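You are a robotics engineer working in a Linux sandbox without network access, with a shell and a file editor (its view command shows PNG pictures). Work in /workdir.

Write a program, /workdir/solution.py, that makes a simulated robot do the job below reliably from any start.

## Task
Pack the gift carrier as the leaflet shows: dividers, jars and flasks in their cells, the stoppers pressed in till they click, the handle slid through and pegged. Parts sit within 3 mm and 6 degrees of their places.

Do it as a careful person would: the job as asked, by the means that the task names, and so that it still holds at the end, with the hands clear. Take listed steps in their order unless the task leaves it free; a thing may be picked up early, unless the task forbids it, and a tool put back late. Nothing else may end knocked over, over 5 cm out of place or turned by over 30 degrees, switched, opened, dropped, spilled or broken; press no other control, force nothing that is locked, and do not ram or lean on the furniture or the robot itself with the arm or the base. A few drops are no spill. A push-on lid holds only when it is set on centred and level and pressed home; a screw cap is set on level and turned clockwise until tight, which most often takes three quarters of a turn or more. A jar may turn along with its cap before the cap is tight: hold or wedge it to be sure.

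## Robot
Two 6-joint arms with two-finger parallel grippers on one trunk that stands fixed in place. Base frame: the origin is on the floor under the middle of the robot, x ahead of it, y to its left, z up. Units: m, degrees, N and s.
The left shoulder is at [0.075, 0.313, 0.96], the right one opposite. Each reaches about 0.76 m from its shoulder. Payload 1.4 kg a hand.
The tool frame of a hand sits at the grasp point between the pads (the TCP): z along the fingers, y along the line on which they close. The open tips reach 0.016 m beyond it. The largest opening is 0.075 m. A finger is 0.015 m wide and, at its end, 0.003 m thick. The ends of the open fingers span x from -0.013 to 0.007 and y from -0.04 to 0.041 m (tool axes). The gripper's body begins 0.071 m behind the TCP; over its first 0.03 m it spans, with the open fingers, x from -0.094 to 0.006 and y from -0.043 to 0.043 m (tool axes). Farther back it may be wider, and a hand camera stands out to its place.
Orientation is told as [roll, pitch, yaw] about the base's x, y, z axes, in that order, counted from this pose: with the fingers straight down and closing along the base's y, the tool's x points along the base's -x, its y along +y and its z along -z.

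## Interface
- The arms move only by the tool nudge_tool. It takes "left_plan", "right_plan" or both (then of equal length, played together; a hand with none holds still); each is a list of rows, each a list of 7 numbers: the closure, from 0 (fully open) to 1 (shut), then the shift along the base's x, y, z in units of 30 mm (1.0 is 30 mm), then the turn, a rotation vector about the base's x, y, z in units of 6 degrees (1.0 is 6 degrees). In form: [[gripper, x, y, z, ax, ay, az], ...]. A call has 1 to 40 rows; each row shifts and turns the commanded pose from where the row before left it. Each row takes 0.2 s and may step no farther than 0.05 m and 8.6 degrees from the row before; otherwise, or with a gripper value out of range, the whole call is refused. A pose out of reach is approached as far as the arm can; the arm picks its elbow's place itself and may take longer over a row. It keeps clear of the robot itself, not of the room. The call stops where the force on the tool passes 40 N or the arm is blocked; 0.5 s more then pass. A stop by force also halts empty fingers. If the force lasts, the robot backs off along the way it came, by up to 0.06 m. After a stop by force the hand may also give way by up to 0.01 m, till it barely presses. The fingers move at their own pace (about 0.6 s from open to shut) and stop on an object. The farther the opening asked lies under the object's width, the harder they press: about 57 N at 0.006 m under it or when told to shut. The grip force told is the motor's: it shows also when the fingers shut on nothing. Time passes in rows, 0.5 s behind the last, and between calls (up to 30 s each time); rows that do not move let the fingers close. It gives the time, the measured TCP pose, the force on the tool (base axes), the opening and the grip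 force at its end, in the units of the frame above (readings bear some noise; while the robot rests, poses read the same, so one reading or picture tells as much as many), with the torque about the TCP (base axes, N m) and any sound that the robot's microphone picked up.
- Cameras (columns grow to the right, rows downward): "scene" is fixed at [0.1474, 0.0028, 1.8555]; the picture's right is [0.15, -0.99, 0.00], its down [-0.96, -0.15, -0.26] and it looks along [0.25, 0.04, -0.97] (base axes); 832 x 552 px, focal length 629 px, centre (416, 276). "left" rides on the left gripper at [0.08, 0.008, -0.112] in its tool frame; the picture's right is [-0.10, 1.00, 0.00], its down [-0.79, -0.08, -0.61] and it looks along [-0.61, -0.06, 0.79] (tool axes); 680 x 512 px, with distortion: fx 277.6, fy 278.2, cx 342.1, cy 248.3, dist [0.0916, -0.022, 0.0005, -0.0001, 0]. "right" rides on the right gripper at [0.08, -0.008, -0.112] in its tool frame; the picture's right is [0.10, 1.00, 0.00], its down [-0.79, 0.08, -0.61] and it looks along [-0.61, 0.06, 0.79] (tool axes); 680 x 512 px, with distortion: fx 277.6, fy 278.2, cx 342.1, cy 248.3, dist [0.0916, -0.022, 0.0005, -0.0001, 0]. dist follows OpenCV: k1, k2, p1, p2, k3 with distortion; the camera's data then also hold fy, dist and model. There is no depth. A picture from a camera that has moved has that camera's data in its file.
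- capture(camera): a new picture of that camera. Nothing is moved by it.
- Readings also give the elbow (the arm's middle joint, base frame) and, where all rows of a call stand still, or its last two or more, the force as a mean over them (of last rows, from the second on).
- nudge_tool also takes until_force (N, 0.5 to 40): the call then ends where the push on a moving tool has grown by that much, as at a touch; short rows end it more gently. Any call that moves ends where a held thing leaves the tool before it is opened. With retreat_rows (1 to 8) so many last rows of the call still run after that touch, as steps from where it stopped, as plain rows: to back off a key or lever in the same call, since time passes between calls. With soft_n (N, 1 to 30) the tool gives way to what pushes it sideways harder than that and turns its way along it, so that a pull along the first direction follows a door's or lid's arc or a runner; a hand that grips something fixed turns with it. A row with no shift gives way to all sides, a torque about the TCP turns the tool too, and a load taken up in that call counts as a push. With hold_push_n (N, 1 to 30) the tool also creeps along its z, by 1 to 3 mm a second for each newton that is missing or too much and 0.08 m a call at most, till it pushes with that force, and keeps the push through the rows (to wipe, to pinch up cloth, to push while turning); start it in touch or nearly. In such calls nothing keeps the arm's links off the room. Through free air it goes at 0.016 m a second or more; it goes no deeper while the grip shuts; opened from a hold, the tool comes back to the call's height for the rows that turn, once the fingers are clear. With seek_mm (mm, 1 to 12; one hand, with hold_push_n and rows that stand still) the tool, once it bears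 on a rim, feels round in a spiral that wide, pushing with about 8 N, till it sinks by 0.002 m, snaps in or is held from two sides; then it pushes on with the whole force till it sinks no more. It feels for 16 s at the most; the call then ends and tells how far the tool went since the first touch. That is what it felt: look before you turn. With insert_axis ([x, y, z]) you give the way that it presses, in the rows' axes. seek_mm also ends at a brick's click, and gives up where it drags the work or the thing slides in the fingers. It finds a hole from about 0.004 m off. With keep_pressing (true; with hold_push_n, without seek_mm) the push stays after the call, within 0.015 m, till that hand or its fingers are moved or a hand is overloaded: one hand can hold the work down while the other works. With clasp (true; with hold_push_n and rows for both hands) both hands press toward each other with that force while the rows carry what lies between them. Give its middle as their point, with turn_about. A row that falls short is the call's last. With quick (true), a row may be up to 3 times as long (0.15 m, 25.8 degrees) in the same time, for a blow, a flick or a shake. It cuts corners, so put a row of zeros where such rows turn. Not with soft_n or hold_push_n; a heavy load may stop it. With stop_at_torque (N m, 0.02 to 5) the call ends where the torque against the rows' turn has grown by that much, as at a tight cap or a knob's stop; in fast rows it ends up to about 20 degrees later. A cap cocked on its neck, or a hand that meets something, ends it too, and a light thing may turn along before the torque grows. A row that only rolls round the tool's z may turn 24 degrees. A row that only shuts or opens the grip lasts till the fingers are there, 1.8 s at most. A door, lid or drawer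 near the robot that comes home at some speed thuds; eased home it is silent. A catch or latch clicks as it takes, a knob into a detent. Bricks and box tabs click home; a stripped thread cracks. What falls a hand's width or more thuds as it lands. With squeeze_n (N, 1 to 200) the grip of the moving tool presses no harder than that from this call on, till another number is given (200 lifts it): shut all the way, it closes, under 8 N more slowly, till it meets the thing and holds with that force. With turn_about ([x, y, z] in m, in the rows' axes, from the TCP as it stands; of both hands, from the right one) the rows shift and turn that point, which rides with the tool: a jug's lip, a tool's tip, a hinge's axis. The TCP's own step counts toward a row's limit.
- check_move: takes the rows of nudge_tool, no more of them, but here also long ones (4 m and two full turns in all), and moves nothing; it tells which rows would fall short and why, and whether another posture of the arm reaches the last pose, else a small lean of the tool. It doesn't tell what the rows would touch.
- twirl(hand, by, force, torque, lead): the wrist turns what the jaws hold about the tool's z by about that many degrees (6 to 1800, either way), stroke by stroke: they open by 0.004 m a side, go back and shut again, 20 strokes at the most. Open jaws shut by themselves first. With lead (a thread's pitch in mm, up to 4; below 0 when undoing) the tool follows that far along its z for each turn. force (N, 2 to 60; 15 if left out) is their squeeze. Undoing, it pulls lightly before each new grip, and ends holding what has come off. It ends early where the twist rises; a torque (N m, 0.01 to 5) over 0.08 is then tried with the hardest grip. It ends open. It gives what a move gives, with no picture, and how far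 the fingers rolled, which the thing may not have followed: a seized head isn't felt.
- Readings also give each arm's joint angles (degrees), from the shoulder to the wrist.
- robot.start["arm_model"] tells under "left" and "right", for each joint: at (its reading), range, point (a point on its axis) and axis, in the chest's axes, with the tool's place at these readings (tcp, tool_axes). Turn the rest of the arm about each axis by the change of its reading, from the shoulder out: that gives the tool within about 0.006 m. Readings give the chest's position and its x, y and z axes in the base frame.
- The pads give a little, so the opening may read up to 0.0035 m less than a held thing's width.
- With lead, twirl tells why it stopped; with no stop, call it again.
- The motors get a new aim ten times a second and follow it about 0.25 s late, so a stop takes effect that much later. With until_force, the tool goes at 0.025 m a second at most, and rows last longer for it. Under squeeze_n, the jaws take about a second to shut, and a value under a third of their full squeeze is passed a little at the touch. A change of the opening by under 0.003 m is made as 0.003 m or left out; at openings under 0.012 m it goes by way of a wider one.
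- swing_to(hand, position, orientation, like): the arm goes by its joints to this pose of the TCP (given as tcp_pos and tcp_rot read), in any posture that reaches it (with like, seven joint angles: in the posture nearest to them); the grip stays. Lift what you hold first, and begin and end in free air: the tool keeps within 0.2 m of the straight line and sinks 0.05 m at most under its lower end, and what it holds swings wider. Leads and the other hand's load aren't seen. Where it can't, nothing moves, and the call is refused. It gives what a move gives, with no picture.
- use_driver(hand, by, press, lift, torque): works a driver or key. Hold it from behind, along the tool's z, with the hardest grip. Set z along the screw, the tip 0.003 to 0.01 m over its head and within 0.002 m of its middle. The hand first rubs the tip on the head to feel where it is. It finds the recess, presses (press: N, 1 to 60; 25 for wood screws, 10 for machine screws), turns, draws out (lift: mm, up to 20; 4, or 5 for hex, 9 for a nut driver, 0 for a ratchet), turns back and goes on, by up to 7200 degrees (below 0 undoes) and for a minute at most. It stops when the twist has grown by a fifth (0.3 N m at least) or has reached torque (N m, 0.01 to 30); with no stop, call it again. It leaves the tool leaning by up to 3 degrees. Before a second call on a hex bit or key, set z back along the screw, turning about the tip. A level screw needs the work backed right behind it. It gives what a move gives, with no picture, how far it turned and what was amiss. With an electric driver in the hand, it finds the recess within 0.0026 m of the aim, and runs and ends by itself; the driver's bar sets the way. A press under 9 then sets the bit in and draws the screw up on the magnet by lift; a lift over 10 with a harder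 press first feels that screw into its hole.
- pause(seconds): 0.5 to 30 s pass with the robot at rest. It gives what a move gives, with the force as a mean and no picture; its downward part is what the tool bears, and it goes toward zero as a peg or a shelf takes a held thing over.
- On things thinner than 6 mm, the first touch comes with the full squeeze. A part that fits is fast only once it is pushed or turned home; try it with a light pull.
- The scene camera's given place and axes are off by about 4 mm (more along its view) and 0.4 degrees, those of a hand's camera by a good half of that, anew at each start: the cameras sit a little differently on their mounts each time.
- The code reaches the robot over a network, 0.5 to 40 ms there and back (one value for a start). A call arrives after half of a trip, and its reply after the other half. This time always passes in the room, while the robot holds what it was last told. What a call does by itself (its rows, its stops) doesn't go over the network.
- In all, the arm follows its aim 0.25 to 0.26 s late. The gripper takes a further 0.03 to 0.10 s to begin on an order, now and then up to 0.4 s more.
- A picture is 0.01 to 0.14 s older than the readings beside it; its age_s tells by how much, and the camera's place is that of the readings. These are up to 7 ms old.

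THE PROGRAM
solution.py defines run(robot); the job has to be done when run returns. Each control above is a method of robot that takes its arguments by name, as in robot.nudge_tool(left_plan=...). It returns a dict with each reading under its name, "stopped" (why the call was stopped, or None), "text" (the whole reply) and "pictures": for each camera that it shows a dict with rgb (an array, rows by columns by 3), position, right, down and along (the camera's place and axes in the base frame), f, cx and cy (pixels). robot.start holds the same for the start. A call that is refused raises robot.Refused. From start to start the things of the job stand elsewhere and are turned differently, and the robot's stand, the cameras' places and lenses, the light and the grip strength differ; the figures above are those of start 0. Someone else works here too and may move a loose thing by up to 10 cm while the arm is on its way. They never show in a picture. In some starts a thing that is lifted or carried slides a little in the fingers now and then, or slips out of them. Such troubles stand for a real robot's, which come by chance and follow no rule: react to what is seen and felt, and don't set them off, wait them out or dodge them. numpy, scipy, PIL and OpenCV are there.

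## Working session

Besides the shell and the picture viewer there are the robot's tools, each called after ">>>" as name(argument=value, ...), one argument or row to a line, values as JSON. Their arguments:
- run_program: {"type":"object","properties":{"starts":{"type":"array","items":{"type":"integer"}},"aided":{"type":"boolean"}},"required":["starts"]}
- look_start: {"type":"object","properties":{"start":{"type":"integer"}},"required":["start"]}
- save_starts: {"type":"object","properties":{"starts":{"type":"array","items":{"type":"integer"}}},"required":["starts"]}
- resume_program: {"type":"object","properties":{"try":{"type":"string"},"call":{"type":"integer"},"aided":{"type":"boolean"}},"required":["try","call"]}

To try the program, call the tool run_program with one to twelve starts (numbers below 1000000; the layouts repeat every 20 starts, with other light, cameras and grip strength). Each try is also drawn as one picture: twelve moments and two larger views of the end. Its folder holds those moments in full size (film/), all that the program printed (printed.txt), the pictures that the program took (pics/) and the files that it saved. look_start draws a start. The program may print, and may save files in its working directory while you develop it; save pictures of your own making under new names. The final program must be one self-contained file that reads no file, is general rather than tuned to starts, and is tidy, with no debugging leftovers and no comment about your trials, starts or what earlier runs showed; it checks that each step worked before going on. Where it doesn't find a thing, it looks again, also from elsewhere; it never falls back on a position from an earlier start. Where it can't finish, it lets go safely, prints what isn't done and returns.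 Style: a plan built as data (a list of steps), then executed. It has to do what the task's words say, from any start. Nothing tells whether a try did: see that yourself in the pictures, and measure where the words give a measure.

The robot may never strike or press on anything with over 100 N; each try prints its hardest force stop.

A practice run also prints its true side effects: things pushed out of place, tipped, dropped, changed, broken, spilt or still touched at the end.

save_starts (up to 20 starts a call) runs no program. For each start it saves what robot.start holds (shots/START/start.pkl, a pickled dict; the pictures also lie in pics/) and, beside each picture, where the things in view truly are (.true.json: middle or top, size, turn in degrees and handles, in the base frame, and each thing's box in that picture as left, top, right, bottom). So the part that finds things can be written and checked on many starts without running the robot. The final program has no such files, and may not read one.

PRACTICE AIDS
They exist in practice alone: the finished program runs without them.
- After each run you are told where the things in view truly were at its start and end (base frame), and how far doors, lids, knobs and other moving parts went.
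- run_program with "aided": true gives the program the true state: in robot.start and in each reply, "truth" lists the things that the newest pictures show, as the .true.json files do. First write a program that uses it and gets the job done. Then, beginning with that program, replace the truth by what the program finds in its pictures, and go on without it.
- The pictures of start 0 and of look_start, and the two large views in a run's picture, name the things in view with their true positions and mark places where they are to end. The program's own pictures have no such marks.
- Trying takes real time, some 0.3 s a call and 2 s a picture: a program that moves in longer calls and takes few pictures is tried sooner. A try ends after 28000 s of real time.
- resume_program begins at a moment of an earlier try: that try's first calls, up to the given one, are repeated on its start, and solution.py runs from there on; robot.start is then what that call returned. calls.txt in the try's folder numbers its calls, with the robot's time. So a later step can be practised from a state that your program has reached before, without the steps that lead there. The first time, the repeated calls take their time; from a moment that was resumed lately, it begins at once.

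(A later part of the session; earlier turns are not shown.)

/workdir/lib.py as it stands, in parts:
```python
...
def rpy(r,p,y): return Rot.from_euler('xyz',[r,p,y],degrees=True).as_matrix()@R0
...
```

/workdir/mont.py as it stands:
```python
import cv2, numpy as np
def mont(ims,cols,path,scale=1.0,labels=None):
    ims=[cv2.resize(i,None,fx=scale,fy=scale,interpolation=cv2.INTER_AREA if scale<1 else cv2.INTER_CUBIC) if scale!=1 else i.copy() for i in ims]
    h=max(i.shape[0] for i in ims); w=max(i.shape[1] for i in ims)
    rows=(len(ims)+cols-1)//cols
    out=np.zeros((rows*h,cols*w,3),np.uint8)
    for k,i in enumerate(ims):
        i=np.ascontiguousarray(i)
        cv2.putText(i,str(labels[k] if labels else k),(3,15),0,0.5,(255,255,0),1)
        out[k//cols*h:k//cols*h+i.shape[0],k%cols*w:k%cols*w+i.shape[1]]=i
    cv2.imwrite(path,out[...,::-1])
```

View /workdir/v/a.png

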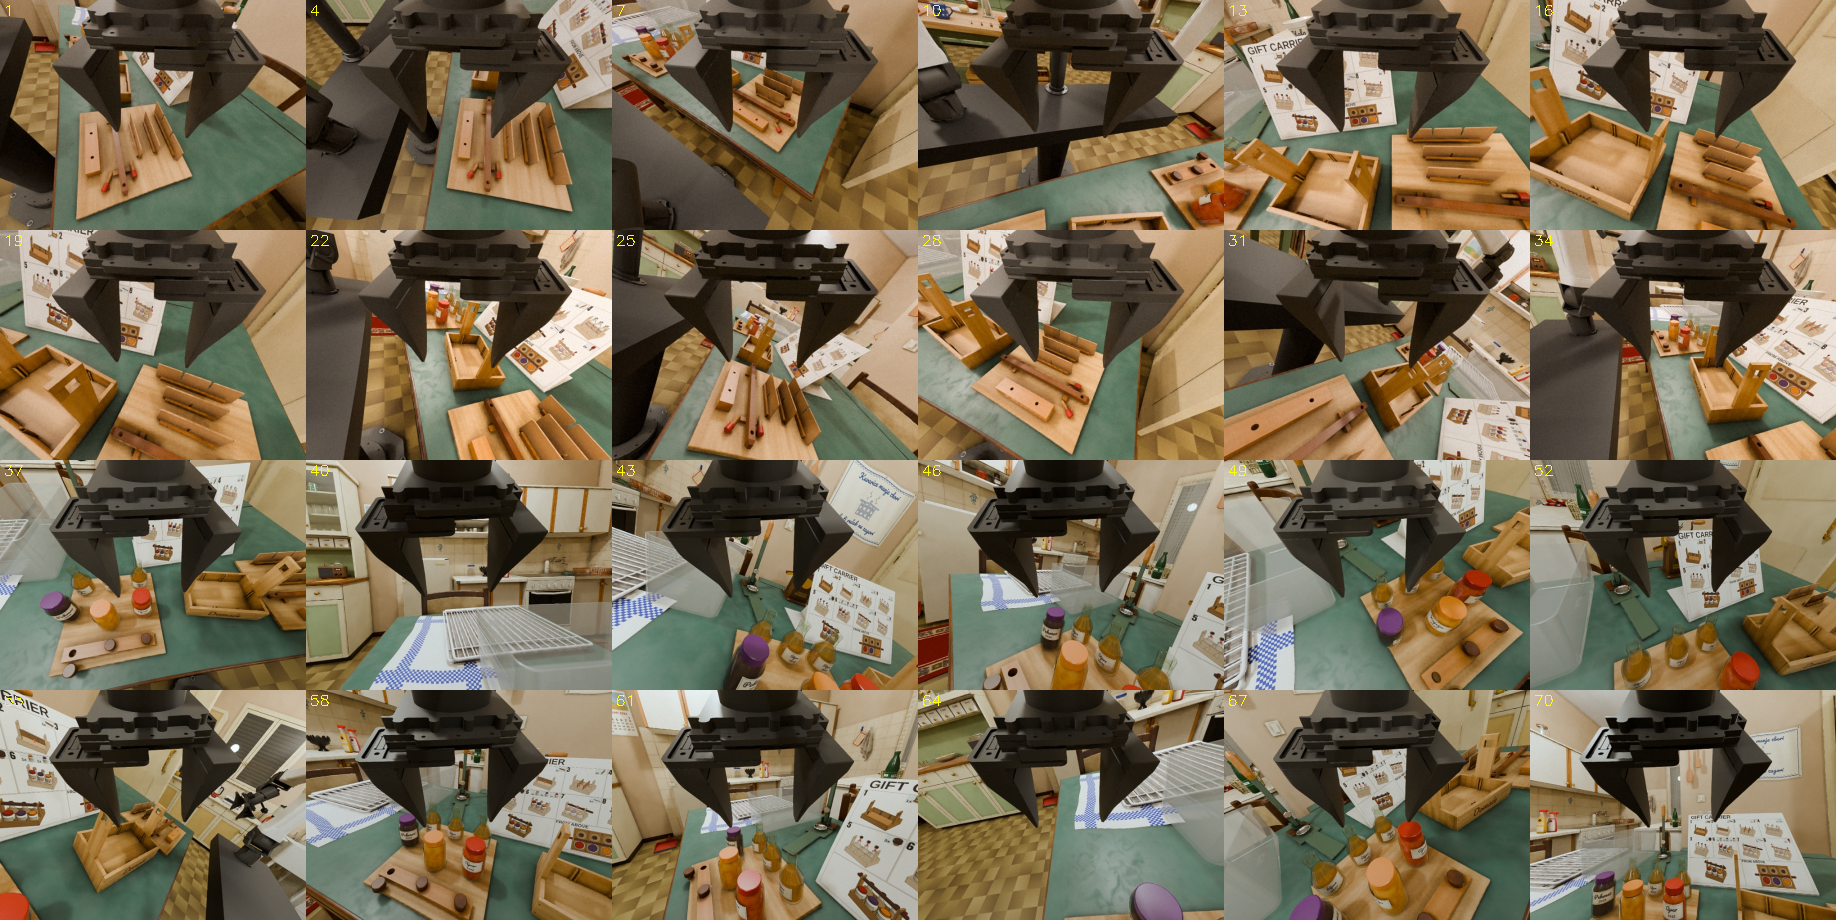

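```bash
cd /workdir; cat > sfm.py <<'E'
import pickle, sys, cv2, numpy as np
from scipy.spatial.transform import Rotation as Rot
from scipy.sparse import coo_matrix, diags
from scipy.sparse.linalg import spsolve
def camRT(p):
    R=np.stack([p['right'],p['down'],p['along']],1); U,_,V=np.linalg.svd(R); return U@V,np.array(p['position'],float)
def Kd(p):
    return np.array([[p['f'],0,p['cx']],[0,p.get('fy',p['f']),p['cy']],[0,0,1.]]), np.array(p.get('dist',[0,0,0,0,0]),float)
def gripmask(ims):
    a=np.stack([cv2.cvtColor(i,cv2.COLOR_RGB2GRAY) for i in ims]).astype(np.float32)
    m=(np.percentile(a,75,axis=0)<85).astype(np.uint8)
    return cv2.dilate(m,np.ones((15,15)))
def run(path,out):
    D=pickle.load(open(path,'rb')); L=[l for l in D['log']]
    masks={h:gripmask([l['pic']['rgb'] for l in L if l['cam']==h]) for h in('left','right') if any(l['cam']==h for l in L)}
    sift=cv2.SIFT_create(1500,contrastThreshold=0.02,enable_precise_upscale=True)
    F=[]
    for l in L:
        p=l['pic']; g=cv2.cvtColor(p['rgb'],cv2.COLOR_RGB2GRAY)
        k,d=sift.detectAndCompute(g,None if l['cam']=='scene' else (1-masks[l['cam']])*255)
        K,di=Kd(p); uv=np.array([a.pt for a in k])+0.5*OFF
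        n=cv2.undistortPointsIter(uv[:,None],K,di,None,None,(3,30,1e-8))[:,0]
        d=np.sqrt(d/d.sum(1,keepdims=True)).astype(np.float32)
        F.append((uv,n,d))
    P=[camRT(l['pic']) for l in L]
    par={}
    def find(a):
        while par.setdefault(a,a)!=a: par[a]=par[par[a]]; a=par[a]
        return a
    for i in range(len(L)):
        for j in range(i):
            S=F[i][2]@F[j][2].T
            b=S.argmax(1); s1=S[np.arange(len(b)),b]; mut=S.argmax(0)[b]==np.arange(len(b))
            S[np.arange(len(b)),b]=0; s2=S.max(1)
            ok=mut&(np.sqrt(np.maximum(2-2*s1,0))<0.75*np.sqrt(2-2*s2))
            a=np.nonzero(ok)[0]; b=b[ok]
            if len(a)<15: continue
            x1=F[i][1][a]; x2=F[j][1][b]
            r1=np.c_[x1,np.ones(len(a))]@P[i][0].T; r2=np.c_[x2,np.ones(len(a))]@P[j][0].T
            r1/=np.linalg.norm(r1,axis=1)[:,None]; r2/=np.linalg.norm(r2,axis=1)[:,None]
            t=P[j][1]-P[i][1]; nn=np.cross(t,r1); nn/=np.linalg.norm(nn,axis=1)[:,None]+1e-9
            g=np.abs((nn*r2).sum(1))<0.2
            if g.sum()<15: continue
            a,b,x1,x2=a[g],b[g],x1[g],x2[g]
            E,m=cv2.findEssentialMat(x1,x2,np.eye(3),cv2.RANSAC,0.99,1.0/280)
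            if m is None or m.sum()<14 or m.mean()<0.5: continue
            for u,v in zip(a[m[:,0]>0],b[m[:,0]>0]): par[find((i,u))]=find((j,v))
    tr={}
    for a in list(par): tr.setdefault(find(a),[]).append(a)
    tr=[t for t in tr.values() if len(t)>=3 and len(set(a[0] for a in t))==len(t)]
    ci=np.array([a[0] for t in tr for a in t]); pi=np.array([k for k,t in enumerate(tr) for a in t])
    xn=np.array([F[a[0]][1][a[1]] for t in tr for a in t])
    f=np.array([l['pic']['f'] for l in L])
    print(len(tr),len(ci))
    R=np.array([p[0] for p in P]); C=np.array([p[1] for p in P]); Rr=R.copy(); Cr=C.copy()
    def tri():
        d=np.einsum('nij,nj->ni',R[ci],np.c_[xn,np.ones(len(xn))]); d/=np.linalg.norm(d,axis=1)[:,None]
        A=np.eye(3)-d[:,:,None]*d[:,None]; M=np.zeros((len(tr),3,3)); v=np.zeros((len(tr),3))
        np.add.at(M,pi,A); np.add.at(v,pi,np.einsum('nij,nj->ni',A,C[ci]))
        return np.linalg.solve(M+1e-6*np.eye(3),v[...,None])[...,0]
    X=tri()
    for it,sc in enumerate([30,30,20,10,10,5,5,3,2,2,1,1,1,.7,.7,.7,.5,.5,.5,.5,.5,.5]):
        if it in(3,6,10): X=tri()
        Y=np.einsum('nji,nj->ni',R[ci],X[pi]-C[ci]); z=Y[:,2]
        r=(Y[:,:2]/z[:,None]-xn)*f[ci,None]; e=np.linalg.norm(r,axis=1)
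        w=1/(1+(e/sc)**2)*(z>0.05)
        z=np.maximum(z,0.05)
        Jp=np.zeros((len(z),2,3)); Jp[:,0,0]=Jp[:,1,1]=1/z; Jp[:,:,2]=-Y[:,:2]/z[:,None]**2; Jp*=f[ci,None,None]
        JX=np.einsum('nab,ncb->nac',Jp,R[ci]); d=X[pi]-C[ci]
        Jw=np.cross(JX,d[:,None,:])
        J=np.concatenate([Jw,-JX,JX],2)*np.sqrt(w)[:,None,None]
        cols=np.concatenate([6*ci[:,None]+np.arange(6),6*len(L)+3*pi[:,None]+np.arange(3)],1)
        N=6*len(L)+3*len(tr)
        Js=coo_matrix((J.ravel(),(np.repeat(np.arange(2*len(z)),9),np.repeat(cols,2,0).ravel())),shape=(2*len(z),N)).tocsr()
        pw=np.r_[np.tile([1/.1]*3+[1/.02]*3,len(L))**2*0.25*max(1,sc*sc/4),np.full(3*len(tr),1.)]
        pr=np.r_[np.c_[Rot.from_matrix(R@Rr.transpose(0,2,1)).as_rotvec(),C-Cr].ravel(),np.zeros(3*len(tr))]
        H=(Js.T@Js+diags(pw)).tocsr(); g=Js.T@(r*np.sqrt(w)[:,None]).ravel()+pw*pr
        n=6*len(L); B=H[:n,:n].toarray(); Ee=H[:n,n:]; Cc=H[n:,n:].tobsr((3,3)); Cc.data=np.linalg.inv(Cc.data)
        S=B-(Ee@Cc@Ee.T).toarray(); dc=-np.linalg.solve(S,g[:n]-Ee@(Cc@g[n:])); dp=-(Cc@(g[n:]+Ee.T@dc))
        dc=dc.reshape(-1,6); R=Rot.from_rotvec(dc[:,:3]).as_matrix()@R; C=C+dc[:,3:]; X=X+dp.reshape(-1,3)
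        if it%3==0: print(it,np.median(e),(e<1).mean())
    cov=np.sqrt(np.diag(np.linalg.inv(S))).reshape(-1,6)
    nin=np.bincount(ci,e<1,len(L))
    pickle.dump(dict(R=R,C=C,X=X,nin=nin,ci=ci,pi=pi,e=e,xn=xn),open(out,'wb'))
    for i,l in enumerate(L):
        if i%4==0: print(i,l['cam'],int(nin[i]),np.round(Rot.from_matrix(R[i]@Rr[i].T).as_rotvec(degrees=True),1),np.round((C[i]-Cr[i])*1000,1))
OFF=0
if __name__=='__main__': run(sys.argv[1],sys.argv[2])
E
time python3 sfm.py runs/003_start16/log.pkl sfm16.pkl; python3 sfm.py runs/003_start0/log.pkl sfm0.pkl
```

```text
2026 10008
0 5.8789426768479895 0.03946842525979217
3 0.8072700702451205 0.5903277378097522
6 0.46159759862365146 0.731814548361311
9 0.368407425191903 0.8124500399680256
12 0.3397019291396924 0.8045563549160671
15 0.2979413059919368 0.830335731414868
18 0.2711751254922059 0.8317346123101519
21 0.2638184029351771 0.8315347721822542
0 scene 191 [-0.2  0.5  0.2] [10.5  0.5  9. ]
4 right 71 [ 1.7 -2.1  2.2] [-0.8  2.4 -5.9]
8 right 82 [ 1.7 -1.5  2.1] [-1.   6.3 -3.1]
12 right 90 [ 0.9 -2.6  2. ] [-3.4  9.3  4.9]
16 right 110 [ 1.7 -0.7  2.2] [-1.9 -1.3 -5.7]
20 right 125 [ 1.1 -2.2  2.3] [ 3.3  4.8 -2.4]
24 right 101 [-0.2 -2.2  2.6] [3.2 1.7 4. ]
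28 right 57 [ 0.8 -2.8  2.6] [-0.4 -5.3 -7.8]
32 right 156 [ 1.5 -2.6  2.3] [ 2.6  6.1 -3.2]
36 right 52 [-2.3 -2.8  2.5] [ 1.6 -3.3  3.8]
40 left 66 [-1.7  3.1 -2.2] [-4.4 -9.5 -1.1]
44 left 182 [-0.   2.4 -2.4] [-4.9 -2.8 -0.5]
48 left 72 [-2.1  1.9 -2.4] [-2.7 -2.4  4.7]
52 left 73 [-0.8  0.9 -2.2] [ 3.5  2.6 -0.7]
56 left 192 [-1.4  1.2 -2.5] [0.7 1.7 2.7]
60 left 146 [-0.2  1.8 -2. ] [-4.  -4.  -0.5]
64 left 61 [-2.6  1.2 -2.5] [-1.  -7.9  4.6]
68 left 152 [-0.5  0.4 -2. ] [ 5.1  2.7 -0.1]
72 left 143 [-1.1 -0.5 -1.8] [ 7.3  0.8 -1.8]
2593 12877
0 6.76994985394554 0.03261629261473946
3 0.6218808919378328 0.679040149103052
6 0.4357087538969558 0.7636095363826978
9 0.35635507658640225 0.8336569076648288
12 0.33307469799361217 0.8255028345111439
15 0.2978506041845068 0.8427428748932204
18 0.27118023026375904 0.8421216121767492
21 0.2639261190039223 0.8413450337811602
0 scene 185 [ 0.5 -0.2 -0.2] [-10.7  -6.9   0.6]
4 right 87 [ 0.4 -1.5  3.5] [ 3.2  2.4 -0.8]
8 right 74 [-0.1 -1.6  3.1] [0.7 4.1 1.8]
12 right 129 [-0.4 -2.3  2.6] [-0.4  6.1  3.1]
16 right 102 [-0.9 -1.   3.1] [-5.8 -0.7 -2.5]
20 right 233 [-1.1 -2.7  2.5] [ 0.8 -0.5  0.6]
24 right 119 [-2.  -2.   2.2] [-2.1 -0.9  1.1]
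28 right 73 [-0.2 -1.5  3.4] [-3.7 -4.8 -4.1]
32 right 185 [-0.4 -2.8  2.8] [2.5 1.  1.6]
36 right 54 [-0.7 -1.7  3. ] [-2.2 -3.  -5.5]
40 left 89 [-2.6  4.5 -1.4] [-4.1 -4.4 -2.6]
44 left 270 [-0.4  3.5 -1.6] [-0.5  1.4 -1.8]
48 left 93 [-2.1  2.6 -1.3] [1.5 1.4 7.2]
52 left 156 [-1.2  3.2 -1.1] [2.8 0.2 1.3]
56 left 222 [-2.3  2.4 -1.3] [ 3.2 -0.9  4.1]
60 left 241 [-1.6  2.6 -1.3] [ 2.  -1.6 -2. ]
64 left 122 [-3.2  1.7 -1.3] [ 2.4 -4.7  8.1]
68 left 192 [-0.2  2.5 -0.9] [2.9 0.1 1.9]
72 left 171 [-1.5  1.5 -0.7] [ 5.  -3.9  0.4]
real	0m22.019s
user	0m37.552s
sys	0m1.611s
```

```bash
cd /workdir; cat > kin.py <<'E'
import numpy as np
from scipy.spatial.transform import Rotation as Rot
J=[0,1,3,4,5,6]
def rot(v):
    return Rot.from_rotvec(v).as_matrix()
class Kin:
    def __init__(s,start,h):
        m=start['arm_model'][h]; A=np.array(start['chest axes']).T; c=np.array(start['chest position'])
        s.at=np.radians(m['at'])[J]; s.lim=np.radians(m['range'])[J]
        s.pt=np.array(m['point'])[J]@A.T+c; s.ax=np.array(m['axis'])[J]@A.T; s.ax/=np.linalg.norm(s.ax,axis=1)[:,None]
        s.p=A@m['tcp']+c; s.R=A@np.array(m['tool_axes']).T
    def fk(s,q,full=False):
        R=np.eye(3); t=np.zeros(3); P=[];A=[]
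        for j in range(6):
            P.append(R@s.pt[j]+t); A.append(R@s.ax[j])
            Rj=rot(s.ax[j]*(q[j]-s.at[j])); t=t+R@(s.pt[j]-Rj@s.pt[j]); R=R@Rj
        if full: return R@s.R,R@s.p+t,np.array(P),np.array(A)
        return R@s.R,R@s.p+t
E
cat > fitkin.py <<'E'
import pickle, sys, numpy as np
from kin import *
from lib import rpy
from sfm import camRT
from scipy.optimize import least_squares
np.set_printoptions(precision=2,suppress=True,linewidth=200)
def load(run,sf):
    D=pickle.load(open(run,'rb')); S=pickle.load(open(sf,'rb')); out=[]
    K={h:Kin(D['start'],h) for h in('left','right')}; prev={}
    for i,l in enumerate(D['log']):
        h=l['cam']
        if h=='scene': continue
        q=np.radians(l['read'][h+'_joint angles'])[J]
        R,p,P,A=K[h].fk(q,True); Rr=rpy(*l['read'][h+'_tcp_rot']); pr=np.array(l['read'][h+'_tcp_pos'])
        Rc,c=camRT(l['pic'])
        dq=np.sign(q-prev.get(h,q)); prev[h]=q
        F=np.array(l['read'][h+'_ft_force']); Tq=np.array(l['read'][h+'_torque'])
        tau=np.array([np.dot(np.cross(p-P[j],F)+Tq,A[j]) for j in range(6)])
        if S['nin'][i]>35: out.append(dict(h=h,q=q,R=R,p=p,P=P,A=A,Rr=Rr,pr=pr,Rc=Rc,c=c,Rt=S['R'][i],ct=S['C'][i],dq=dq,tau=tau))
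    return D,K,out
def grav(o):
    P,A=o['P'],o['A']; com=[(P[1]+P[2])/2,(P[2]+P[3])/2,P[3],P[4],P[5]+o['R'][:,2]*0.05]; m=[1.47,.98,.47,.4,.7]
    return np.array([sum(np.dot(np.cross(com[k]-P[j],[0,0,-9.81*m[k]]),A[j]) for k in range(max(j-1,0),5)) for j in range(6)])
if __name__=='__main__':
  for run,sf in(('runs/003_start16/log.pkl','sfm16.pkl'),('runs/003_start0/log.pkl','sfm0.pkl')):
    D,K,O=load(run,sf)
    print('fk err',np.abs([o['p']-o['pr'] for o in O]).max(0)*1000)
    print('cam in tool',np.std([o['Rr'].T@(o['c']-o['pr']) for o in O if o['h']=='left'],0)*1000, np.mean([o['Rr'].T@(o['c']-o['pr']) for o in O if o['h']=='left'],0)*1000)
    for o in O: o['g']=grav(o)
    for name,feats in(('off',[]),('off+g',['g']),('off+g+dq',['g','dq']),('off+g+dq+q',['g','dq','q']),('off+g+sg',['g','sg']),('off+g+sg+tau+sin',['g','sg','tau','sin','cos'])):
        n=6+6+6*len(feats)
        def res(x,raw=False):
            r=[]
            for o in O:
                y=x[7:].reshape(2,-1)[int(o['h']=='right')]
                dq=y[6:12].copy()
                for k,f in enumerate(feats):
                    v={'sg':np.tanh(o['g']/0.05),'sin':np.sin(o['q']),'cos':np.cos(o['q'])}.get(f,o.get(f))
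                    dq+=y[12+6*k:18+6*k]*v
                R,p=K[o['h']].fk(o['q']+dq)
                Rc=R@rot(y[:3])@o['R'].T@o['Rc']; c=p+R@(o['R'].T@(o['c']-o['p'])+y[3:6])
                W=rot(x[:3]); c0=np.array([.4,0,1.1])
                r.append(np.r_[Rot.from_matrix(W@o['Rt']@Rc.T).as_rotvec(degrees=True)*4,((1+x[6])*W@(o['ct']-c0)+c0+x[3:6]-c)*1000])
            r=np.array(r)
            if raw: return r
            pw=np.r_[np.ones(7),np.tile(np.r_[[1/.005]*3,[1/.002]*3,np.full(n-6,1/.05)],2)]
            return np.r_[r.ravel(),x*pw]
        s=least_squares(res,np.zeros(7+2*n),loss='soft_l1',max_nfev=12); r=res(s.x,True)
        print(name,'rot deg',np.median(np.abs(r[:,:3]),0)*1.48/4,'mm',np.median(np.abs(r[:,3:]),0)*1.48,'world',np.degrees(s.x[:3]),s.x[3:7]*1000)
        for y in s.x[7:].reshape(2,-1): print('   cam',np.degrees(y[:3]),y[3:6]*1000,*np.degrees(y[6:].reshape(-1,6)))
E
time python3 fitkin.py
```

```text
fk err [0.46 0.62 0.64]
cam in tool [0.36 0.26 0.2 ] [  79.75    7.58 -111.49]
off rot deg [0.15 0.15 0.19] mm [0.47 0.51 0.64] world [0.34 0.11 1.7 ] [ 3.95 10.73 -2.79  3.72]
   cam [-0.1   0.06 -0.66] [ 1.83 -0.68 -3.44] [-1.71  0.48  0.1   1.08 -0.81 -3.08]
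   cam [-0.32 -0.03  0.47] [-2.33  1.23  2.94] [ 1.19  0.38  0.19 -3.21 -1.1  -3.23]
off+g rot deg [0.2  0.15 0.66] mm [1.85 1.61 1.25] world [0.06 0.17 1.01] [ 2.64  6.41  0.68 -2.51]
   cam [-0.33  0.13  0.86] [-1.36  2.35 -5.5 ] [-0.41  0.36 -0.02  0.55 -0.93 -0.95] [ 0.    0.03  0.05  0.39  0.01 -0.  ]
   cam [-0.3  -0.31 -1.57] [-1.56 -0.58  7.  ] [ 1.06 -0.53 -0.12 -0.71 -0.77 -1.64] [-0.    0.07 -0.25  0.11  0.14  0.  ]
off+g+dq rot deg [0.22 0.19 0.57] mm [1.76 1.41 1.19] world [0.07 0.19 0.96] [ 2.6   6.19  0.09 -2.19]
   cam [-0.31  0.11  0.89] [-1.17  2.43 -5.35] [-0.41  0.38 -0.02  0.53 -0.92 -0.98] [-0.    0.03  0.05  0.36 -0.01 -0.  ] [-0.09 -0.01  0.   -0.01 -0.09 -0.14]
   cam [-0.23 -0.36 -1.57] [-1.22 -0.58  7.48] [ 1.06 -0.59 -0.08 -0.62 -0.73 -1.64] [ 0.    0.07 -0.24  0.    0.11 -0.  ] [ 0.04  0.04  0.05 -0.26 -0.19 -0.1 ]
off+g+dq+q rot deg [0.1  0.14 0.12] mm [0.63 0.82 0.6 ] world [0.27 0.22 1.92] [ 3.64 12.46 -4.8   5.09]
   cam [ 0.16 -0.1   0.4 ] [ 3.12  1.49 -0.81] [-2.19  0.01 -0.17  1.01 -0.33 -2.25] [ 0.    0.07 -0.04  0.82  0.01  0.  ] [-0.03  0.02  0.02  0.02 -0.13 -0.04] [ 0.11  0.02  0.25  0.05 -0.31 -0.05]
   cam [-0.26 -0.11 -0.47] [-1.96 -1.29  3.79] [ 1.6   0.13 -0.08 -2.08 -0.06 -2.38] [ 0.    0.06  0.08 -0.42  0.35  0.  ] [ 0.09 -0.04  0.01 -0.    0.01  0.04] [-0.41 -0.17 -0.08 -0.83 -0.62 -0.26]
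off+g+sg rot deg [0.22 0.18 0.6 ] mm [1.78 1.69 1.24] world [0.09 0.15 0.96] [ 2.46  6.31  0.8  -2.87]
   cam [-0.31  0.03  0.86] [-0.98  2.53 -4.44] [-0.37  0.31 -0.04  0.43 -0.9  -0.95] [ 0.    0.02 -0.    0.33 -0.01  0.  ] [ 0.    0.18 -0.04  0.53  0.1   0.  ]
   cam [-0.29 -0.38 -1.56] [-1.92 -0.99  6.36] [ 1.09 -0.42 -0.1  -0.6  -0.81 -1.63] [-0.    0.09 -0.16  0.14  0.07 -0.  ] [ 0.   -0.42 -0.1  -0.33  0.26  0.  ]
off+g+sg+tau+sin rot deg [0.09 0.12 0.16] mm [0.59 0.41 0.63] world [0.23 0.19 1.68] [ 3.45 10.7  -1.83  3.81]
   cam [ 0.   -0.1   0.97] [ 1.55  2.83 -2.42] [-0.97  0.11 -0.05  0.52 -0.49 -1.44] [-0.    0.06 -0.01  0.34  0.1   0.  ] [ 0.   -0.04 -0.05  0.34  0.13 -0.  ] [ 0.05 -0.07  0.   -0.02  0.1   0.19] [ 0.25 -0.1   0.    0.45 -0.38 -0.1 ] [-0.78 -0.01 -0.12  0.35  0.15 -0.  ]
   cam [-0.28 -0.17 -0.97] [-2.28 -1.92  4.5 ] [ 1.   -0.06 -0.16 -1.3  -0.46 -1.43] [-0.    0.07 -0.02  0.06  0.16 -0.  ] [ 0.   -0.06 -0.16  0.03  0.09  0.  ] [ 0.13  0.09 -0.08  0.04  0.13  0.08] [ 0.05 -0.01  0.07 -1.27 -0.49  0.19] [ 0.32 -0.01 -0.03 -0.03  0.27 -0.33]
fk err [0.5  0.69 0.69]
cam in tool [0.31 0.47 0.35] [  80.27    7.69 -111.41]
off rot deg [0.16 0.19 0.18] mm [0.54 0.42 0.72] world [-0.56  1.71  1.68] [-0.38  7.91 -4.44  2.67]
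   cam [-0.11  0.1   0.01] [-1.   -0.09  0.42] [-1.64  1.07  0.37  3.35 -1.   -1.14]
   cam [ 0.03 -0.08 -0.06] [ 1.5   0.43 -4.36] [ 1.7   0.97  0.14 -0.87  0.68 -3.14]
off+g rot deg [0.13 0.15 0.18] mm [0.63 0.74 0.81] world [-0.66  1.69  1.56] [-1.02  6.9  -8.92  2.01]
   cam [-0.11  0.06  0.4 ] [-0.64  0.93  2.34] [-1.47  0.63  0.26  2.29 -1.08 -0.63] [0.   0.05 0.17 0.57 0.19 0.  ]
   cam [ 0.02 -0.22 -1.36] [ 1.86 -2.62 -1.16] [ 1.71  0.21 -0.08 -1.22  0.88 -1.71] [0.   0.07 0.15 0.39 0.57 0.  ]
off+g+dq rot deg [0.19 0.19 0.18] mm [1.1  1.02 1.03] world [-0.6   1.49  1.23] [-1.51  4.25 -8.5  -0.77]
   cam [-0.29  0.2   0.31] [-2.39  0.44 -0.53] [-0.71  0.56  0.09  1.21 -0.97 -0.4 ] [ 0.    0.05  0.32  0.63 -0.15 -0.  ] [-0.11 -0.03 -0.05  0.15  0.   -0.2 ]
   cam [ 0.22 -0.2  -1.38] [ 2.12 -2.84  0.04] [ 1.49 -0.38  0.01 -0.76  0.77 -1.56] [ 0.    0.09  0.16 -0.    0.2   0.  ] [ 0.07 -0.07 -0.01 -0.14 -0.14 -0.06]
off+g+dq+q rot deg [0.07 0.12 0.09] mm [0.45 0.5  0.69] world [-0.59  1.78  1.75] [-1.12  8.02 -4.95  1.84]
   cam [ 0.01 -0.03 -0.24] [-0.62 -0.71  1.97] [-1.65  0.75  0.53  1.83 -0.52 -1.28] [ 0.    0.02 -0.03  1.9   0.03 -0.  ] [-0.07  0.   -0.    0.09 -0.09 -0.04] [ 0.19  0.23 -0.02  0.73 -0.29 -0.13]
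   cam [ 0.12 -0.24  0.61] [ 2.01  1.55 -2.53] [ 1.88  0.34 -0.06 -0.49  1.03 -3.71] [ 0.    0.1  -0.1   0.46  1.06 -0.  ] [ 0.04 -0.04  0.02 -0.02 -0.06 -0.05] [-0.08 -0.26  0.25 -0.04 -0.18 -0.04]
off+g+sg rot deg [0.1  0.12 0.16] mm [0.58 0.45 0.71] world [-0.58  1.77  1.71] [-1.04  7.9  -5.34  1.84]
   cam [ 0.05 -0.17 -0.13] [-0.85 -0.4   2.17] [-1.64  0.73  0.71  3.66 -0.93 -1.22] [-0.    0.04 -0.18  0.94  0.67 -0.  ] [-0.    0.01  0.71 -0.48  0.18 -0.  ]
   cam [ 0.06 -0.24  0.11] [ 1.62  0.75 -2.67] [ 1.79  0.33 -0.36 -0.91  0.77 -3.24] [0.   0.04 0.14 0.46 0.73 0.  ] [ 0.    0.33 -0.36  0.19  0.11  0.  ]
off+g+sg+tau+sin rot deg [0.1  0.1  0.12] mm [0.39 0.56 0.67] world [-0.61  1.78  1.67] [-1.22  7.65 -5.66  2.06]
   cam [ 0.01 -0.05  0.18] [-0.88  0.06  1.88] [-0.82  0.44  0.36  1.25 -0.82 -0.81] [ 0.    0.07  0.09  1.04  0.06 -0.  ] [-0.    0.07  0.36  0.11  0.17  0.  ] [ 0.01 -0.06 -0.01  0.04 -0.07  0.28] [ 0.19 -0.28 -0.74  1.51 -0.15 -0.22] [-0.83  0.03  0.22  0.55  0.09 -0.14]
   cam [ 0.06 -0.21 -0.91] [ 1.84 -1.53 -2.02] [ 1.47  0.19 -0.1  -0.41  0.49 -1.99] [ 0.    0.09  0.03  0.3   0.23 -0.  ] [ 0.    0.19 -0.1   0.16  0.08 -0.  ] [ 0.15 -0.08 -0.01 -0.03  0.13 -0.01] [ 0.14 -0.15 -0.   -0.32  0.29  0.12] [ 0.36 -0.06 -0.19  0.07  0.38 -0.24]
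real	1m3.303s
user	1m12.897s
sys	0m0.119s
```

```bash
cd /workdir; python3 - <<'E'
import pickle
from mont import *
L=pickle.load(open('runs/003_start16/log.pkl','rb'))['log']
f=lambda i:L[i]['pic']['rgb'][::-1,::-1]
mont([f(13)[230:,:],f(16)[230:,:],f(19)[230:,:],f(67)[230:,:]],1,'v/a.png',2)
E
```

```text
(no output)
```

View /workdir/v/a.png

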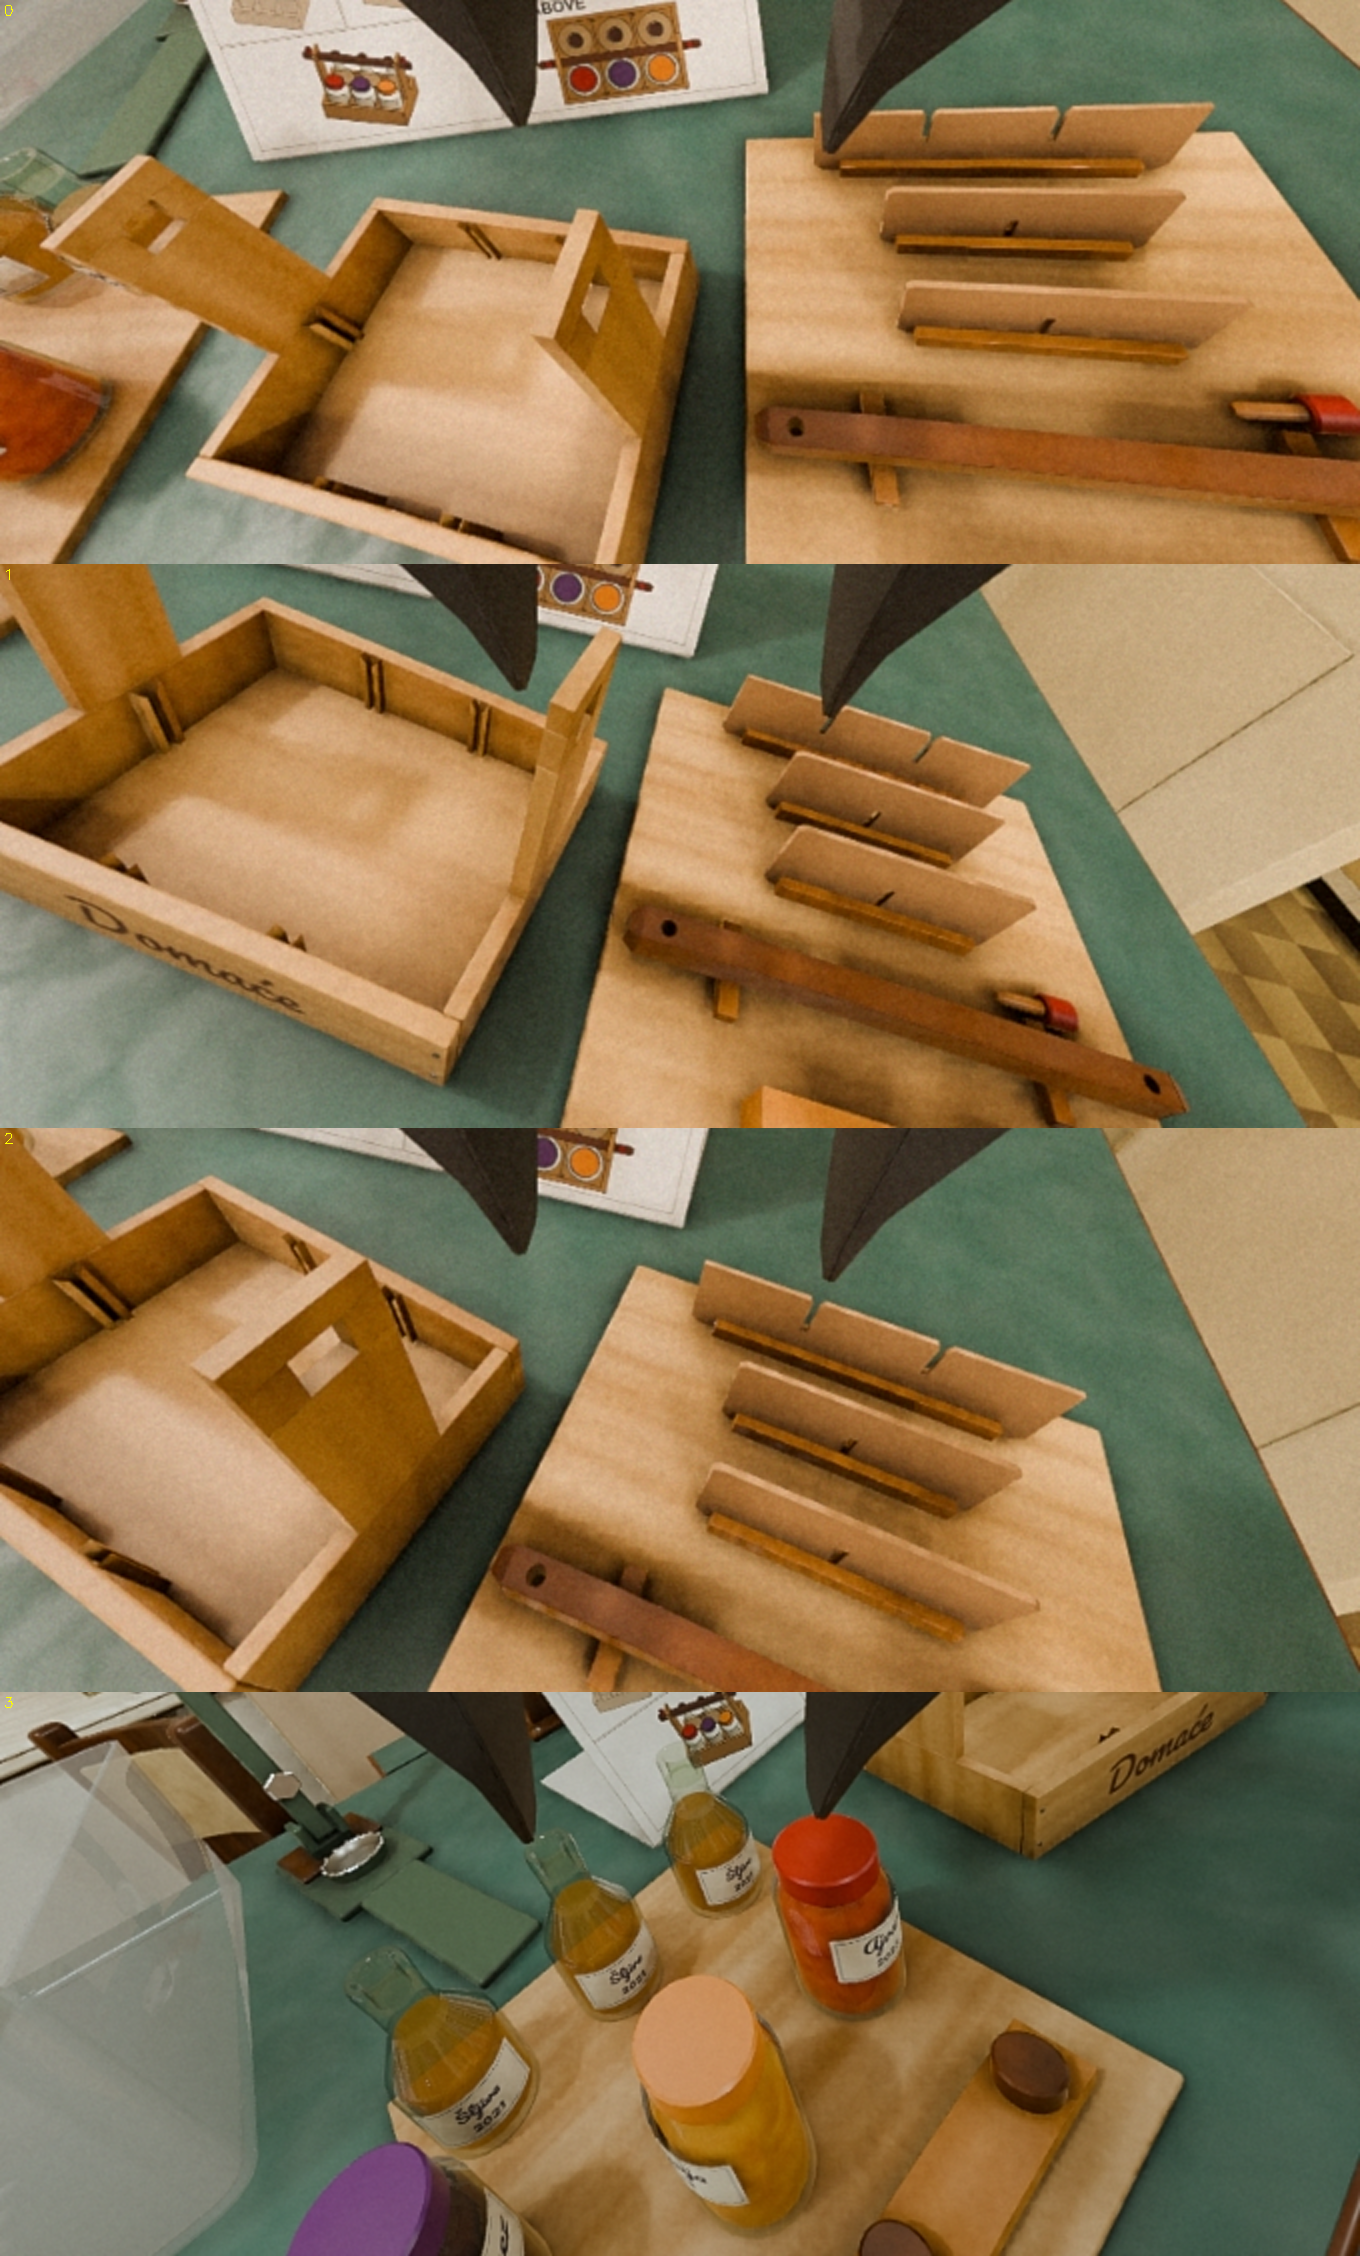

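```bash
cd /workdir; mkdir -p src; cat > k2.py <<'E'
import numpy as np
from scipy.spatial.transform import Rotation
EX, EY, EZ = np.eye(3)
DOWN = np.diag([-1.0, 1.0, -1.0])
def unit(v):
    v = np.asarray(v, float)
    return v / (np.linalg.norm(v, axis=-1, keepdims=True) + 1e-12)
def turn(vector):
    return Rotation.from_rotvec(vector).as_matrix()
def pose(R=np.eye(3), p=(0, 0, 0)):
    T = np.eye(4); T[:3, :3], T[:3, 3] = R, p
    return T
def rpy(r,p,y): return Rotation.from_euler('xyz',[r,p,y],degrees=True).as_matrix()@DOWN
def to_rpy(R): return Rotation.from_matrix(R@DOWN).as_euler('xyz',degrees=True)
def wrap(a): return (a + np.pi) % (2 * np.pi) - np.pi
class Chain:
    def __init__(self, start, side):
        model = start["arm_model"][side]
        chest = np.array(start["chest axes"]).T
        real = [0, 1, 3, 4, 5, 6]
        P = np.array(model["point"])[real] @ chest.T + start["chest position"]
        A = unit(np.array(model["axis"])[real] @ chest.T)
        U, _, V = np.linalg.svd(chest @ np.array(model["tool_axes"]).T)
        tool = pose(U @ V, chest @ model["tcp"] + start["chest position"])
        wrist = P[4] + A[4] * ((P[5] - P[4]) @ A[4])
        self.base = np.array([P[0, 0], P[0, 1], P[1, 2]])
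        self.links = [np.linalg.norm(b - a) for a, b in ((self.base, P[1]), (P[1], P[2]), (P[2], P[3]), (P[3], wrist))]
        self.wrist = tool[:3, :3].T @ (wrist - tool[:3, 3])
        self.tool0=tool
        here = self.angles(tool)
        sign = np.sign(np.sum(self.frames(here)[2] * A, axis=1))
        ends = here[:, None] + sign[:, None] * np.radians(np.array(model["range"])[real] - np.array(model["at"])[real, None])
        self.low, self.high = ends.min(axis=1), ends.max(axis=1)
        self.sign=sign; self.q0=np.radians(model['at'])[real]-sign*here
    def angles(self, T):
        R = T[..., :3, :3]
        w = T[..., :3, 3] + R @ self.wrist - self.base
        yaw = np.arctan2(w[..., 1], w[..., 0])
        out = np.stack([np.cos(yaw), np.sin(yaw), 0 * yaw], -1)
        side = np.cross(EZ, out)
        z = R[..., 2]
        dip = np.arctan2(-z[..., 2], np.sum(z * out, -1))
        swing = np.arcsin(np.clip(np.sum(z * side, -1), -1, 1))
        across = np.sin(dip)[..., None] * out + np.cos(dip)[..., None] * EZ
        roll = np.arctan2(np.sum(across * R[..., 1], -1), -np.sum(across * R[..., 0], -1))
        l0, l1, l2, l3 = self.links
        r = np.hypot(w[..., 0], w[..., 1]) - l0 - l3 * np.cos(dip)
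        h = -w[..., 2] - l3 * np.sin(dip)
        with np.errstate(invalid="ignore"):
            elbow = np.arccos((r * r + h * h - l1 * l1 - l2 * l2) / (2 * l1 * l2))
        shoulder = np.arctan2(h, r) - np.arctan2(l2 * np.sin(elbow), l1 + l2 * np.cos(elbow))
        return np.stack([yaw, shoulder, elbow, wrap(dip - shoulder - elbow), swing, roll], -1)
    def frames(self, q):
        out = np.array([np.cos(q[0]), np.sin(q[0]), 0.0])
        side = np.array([-out[1], out[0], 0.0])
        points = [self.base]
        for length, dip in zip(self.links, np.cumsum([0, q[1], q[2], q[3]])):
            ahead = np.cos(dip) * out - np.sin(dip) * EZ
            points.append(points[-1] + length * ahead)
        across = np.sin(dip) * out + np.cos(dip) * EZ
        z = np.cos(q[4]) * ahead + np.sin(q[4]) * side
        y = np.cos(q[4]) * side - np.sin(q[4]) * ahead
        R = np.stack([-np.cos(q[5]) * across + np.sin(q[5]) * y, np.sin(q[5]) * across + np.cos(q[5]) * y, z], 1)
        return pose(R, points[-1] - R @ self.wrist), np.array(points + points[-1:]), np.array([EZ, side, side, side, across, z])
E
python3 - <<'E'
import pickle,numpy as np
from k2 import *
from sfm import camRT
np.set_printoptions(precision=2,suppress=True,linewidth=200)
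for i in range(0,20):
    d=pickle.load(open(f'shots/{i}/start.pkl','rb'))
    s=''
    for h in('left','right'):
        c=Chain(d,h); R,p=camRT(d['pictures'][h]); M=np.linalg.inv(c.tool0)@pose(R,p)
        s+=f" {M[:3,3]*1000} {Rotation.from_matrix(M[:3,:3]).as_euler('xyz',degrees=True)} f{d['pictures'][h]['f']} {np.array(d[h+'_tcp_pos'])}"
        if i==0: print(np.array(c.links)*1000,c.wrist*1000,c.base,np.degrees(c.low),np.degrees(c.high),c.sign,np.degrees(c.q0),np.abs(c.frames(c.angles(c.tool0))[0]-c.tool0).max())
    print(i,s,d['pictures']['scene']['position'],d['pictures']['scene']['f'])
c=Chain(d,'left')
# max height of the TCP by radius and outward tilt
for tilt in(-15,0,10,20,40):
  for yaw in(0,90):
    o=[]
    for r in np.arange(.15,.75,.05):
        zs=np.arange(.76,1.3,.005); T=np.tile(pose(turn(-EY*np.radians(tilt))@rpy(0,0,yaw)),(len(zs),1,1)); T[:,0,3]=.06+r; T[:,1,3]=.3; T[:,2,3]=zs
        q=c.angles(T); ok=((q>c.low+.03)&(q<c.high-.03)).all(1); o.append('%.2f-%.2f'%(zs[ok].min(),zs[ok].max()) if ok.any() else '   --    ')
    print('%3d %2d'%(tilt,yaw),*o)
E
```

```text
[ 19.98 264.04 252.23  74.  ] [ -43.98    0.03 -166.3 ] [0.06 0.3  0.96] [-173.   -178.    -11.76  -74.24  -88.   -118.  ] [148.    28.   161.24 101.76  88.   118.  ] [-1.  1.  1.  1.  1. -1.] [ -0.    90.    13.76 -13.76  90.     0.  ] 8.881784197001252e-16
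[ 20.   263.99 252.23  74.01] [ -44.      0.07 -166.34] [ 0.06 -0.3   0.96] [-147.99 -178.    -11.76  -74.24  -88.   -117.99] [173.01  28.   161.24 101.76  88.   118.01] [ 1.  1.  1.  1. -1.  1.] [ -0.01  90.    13.76 -13.76  90.    -0.01] 4.3237982638721917e-16
0  [  79.84    6.89 -111.05] [-37.78   0.01  95.64] f277.6 [0.23 0.49 1.  ] [  80.28   -9.37 -112.58] [-37.78   0.01  84.47] f277.6 [ 0.28 -0.43  1.  ] [0.15 0.   1.86] 629.4
1  [  79.49    8.31 -111.47] [-37.69  -0.04  95.59] f277.6 [0.25 0.47 1.  ] [  79.38   -6.57 -112.55] [-37.7   -0.03  84.41] f277.6 [ 0.31 -0.13  1.  ] [ 0.09 -0.17  2.16] 758.3
2  [  79.91    8.01 -111.17] [-37.73   0.05  95.58] f277.6 [0.24 0.48 1.  ] [  80.26   -7.02 -112.35] [-37.72   0.06  84.39] f277.6 [ 0.26 -0.1   1.  ] [0.16 0.04 1.91] 678.0
3  [  79.69    8.42 -111.39] [-37.71  -0.04  95.62] f277.6 [0.25 0.47 1.  ] [  79.67   -6.58 -112.6 ] [-37.7   -0.02  84.4 ] f277.6 [ 0.26 -0.09  1.  ] [ 0.07 -0.16  1.87] 576.6
4  [  79.58    8.36 -111.39] [-37.77   0.09  95.6 ] f277.6 [0.25 0.48 1.  ] [  79.73   -6.48 -112.67] [-37.78   0.06  84.45] f277.6 [ 0.31 -0.12  1.  ] [ 0.02 -0.06  2.23] 758.3
5  [  80.16    7.64 -111.17] [-37.74   0.07  95.6 ] f277.6 [0.28 0.43 1.  ] [  80.89   -7.75 -112.59] [-37.78   0.09  84.41] f277.6 [ 0.28 -0.18  1.  ] [ 0.11 -0.2   1.86] 653.4
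6  [  78.74    8.27 -111.56] [-37.75   0.    95.66] f277.6 [0.32 0.23 1.  ] [  78.39   -6.85 -112.59] [-37.77   0.02  84.49] f277.6 [ 0.27 -0.06  1.  ] [-0.03 -0.57  2.03] 758.3
7  [  78.99    7.18 -111.38] [-37.85   0.06  95.61] f277.6 [0.27 0.44 1.  ] [  78.59   -8.91 -112.37] [-37.84   0.05  84.43] f277.6 [ 0.31 -0.13  1.  ] [ 0.2  -0.01  1.91] 639.1
8  [  79.96    7.17 -111.16] [-37.74  -0.05  95.64] f277.6 [0.24 0.48 1.  ] [  80.52   -8.86 -112.71] [-37.74  -0.05  84.45] f277.6 [ 0.27 -0.06  1.  ] [ 0.25 -0.13  1.86] 592.3
9  [  79.29    8.35 -111.31] [-37.67   0.09  95.65] f277.6 [0.33 0.22 1.  ] [  78.89   -6.76 -112.63] [-37.69   0.11  84.46] f277.6 [ 0.31 -0.12  1.  ] [ 0.08 -0.2   1.87] 533.4
10  [  79.28    7.4  -111.05] [-37.69   0.09  95.5 ] f277.6 [0.29 0.18 1.  ] [  79.05   -9.07 -112.24] [-37.7    0.1   84.31] f277.6 [ 0.27 -0.06  1.  ] [0.13 0.84 1.41] 626.1
11  [  79.1     8.41 -111.37] [-37.76  -0.05  95.59] f277.6 [0.29 0.42 1.02] [  78.82   -6.61 -112.57] [-37.74  -0.05  84.4 ] f277.6 [ 0.31 -0.25  1.  ] [-0.   -0.26  2.22] 758.3
12  [  80.03    7.17 -111.28] [-37.68  -0.02  95.49] f277.6 [0.25 0.47 1.  ] [  80.29   -8.92 -112.58] [-37.65   0.    84.32] f277.6 [ 0.26 -0.1   1.02] [-0.06 -0.14  2.18] 758.3
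13  [  79.1     7.25 -111.52] [-37.65   0.01  95.57] f277.6 [0.32 0.3  1.  ] [  78.76   -8.97 -112.62] [-37.68   0.03  84.4 ] f277.6 [ 0.27 -0.02  1.  ] [ 0.18 -0.37  1.69] 556.7
14  [  80.32    7.74 -111.26] [-37.72   0.11  95.55] f277.6 [0.26 0.46 1.  ] [  81.08   -7.83 -112.77] [-37.74   0.11  84.37] f277.6 [ 0.31 -0.13  1.  ] [ 0.04 -0.1   2.23] 758.3
15  [  80.14    8.22 -111.18] [-37.77  -0.03  95.68] f277.6 [0.24 0.49 1.  ] [  80.99   -7.07 -112.75] [-37.78  -0.03  84.48] f277.6 [ 0.26 -0.09  1.  ] [ 0.17 -0.07  1.89] 718.4
16  [  79.18    7.13 -111.57] [-37.71   0.02  95.55] f277.6 [0.24 0.49 1.  ] [  79.1    -8.83 -112.74] [-37.69   0.    84.35] f277.6 [ 0.26 -0.07  1.  ] [ 0.16 -0.    1.86] 676.5
17  [  80.14    8.01 -111.12] [-37.83  -0.02  95.52] f277.6 [0.21 0.51 1.  ] [  81.     -7.46 -112.2 ] [-37.84  -0.02  84.34] f277.6 [ 0.3 -0.4  1. ] [ 0.   -0.28  1.76] 742.7
18  [  79.26    7.99 -111.55] [-37.7    0.02  95.68] f277.6 [0.22 0.5  1.  ] [  78.7    -7.55 -112.62] [-37.71   0.04  84.5 ] f277.6 [ 0.29 -0.41  1.  ] [ 0.12 -0.15  1.85] 599.3
19  [  79.86    7.13 -111.31] [-37.66  -0.04  95.57] f277.6 [0.26 0.47 1.  ] [  80.27   -8.99 -112.63] [-37.65  -0.03  84.39] f277.6 [ 0.26 -0.09  1.  ] [ 0.23 -0.21  1.84] 685.8
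-15  0 0.76-0.98 0.76-0.98 0.76-0.97 0.76-0.95 0.76-0.91 0.76-0.84    --        --        --        --        --        --    
-15 90 0.76-0.97 0.76-0.97 0.76-0.97 0.76-0.95 0.76-0.93 0.76-0.89 0.76-0.81    --        --        --        --        --    
  0  0 0.76-1.02 0.76-1.03 0.76-1.03 0.76-1.02 0.76-1.00 0.76-0.96 0.76-0.90    --        --        --        --        --    
  0 90 0.76-1.00 0.76-1.02 0.76-1.03 0.76-1.03 0.76-1.01 0.76-0.99 0.76-0.95 0.76-0.89    --        --        --        --    
 10  0 0.76-1.04 0.76-1.06 0.76-1.07 0.76-1.06 0.76-1.05 0.76-1.02 0.76-0.98 0.76-0.90    --        --        --        --    
 10 90 0.76-1.03 0.76-1.06 0.76-1.07 0.76-1.07 0.76-1.07 0.76-1.05 0.76-1.02 0.76-0.98 0.76-0.89    --        --        --    
 20  0 0.76-1.08 0.76-1.10 0.76-1.11 0.76-1.11 0.76-1.10 0.76-1.08 0.76-1.05 0.76-0.99 0.76-0.88    --        --        --    
 20 90 0.81-1.06 0.76-1.09 0.76-1.11 0.76-1.12 0.76-1.12 0.76-1.11 0.76-1.09 0.76-1.05 0.76-0.99 0.76-0.86    --        --    
 40  0 0.84-1.16 0.82-1.18 0.76-1.20 0.76-1.20 0.76-1.20 0.76-1.19 0.76-1.16 0.76-1.12 0.76-1.06 0.76-0.98 0.76-0.83    --    
 40 90 0.87-1.12 0.86-1.19 0.82-1.22 0.76-1.23 0.76-1.23 0.76-1.22 0.76-1.21 0.76-1.17 0.76-1.13 0.76-1.06 0.76-0.97    --    
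```

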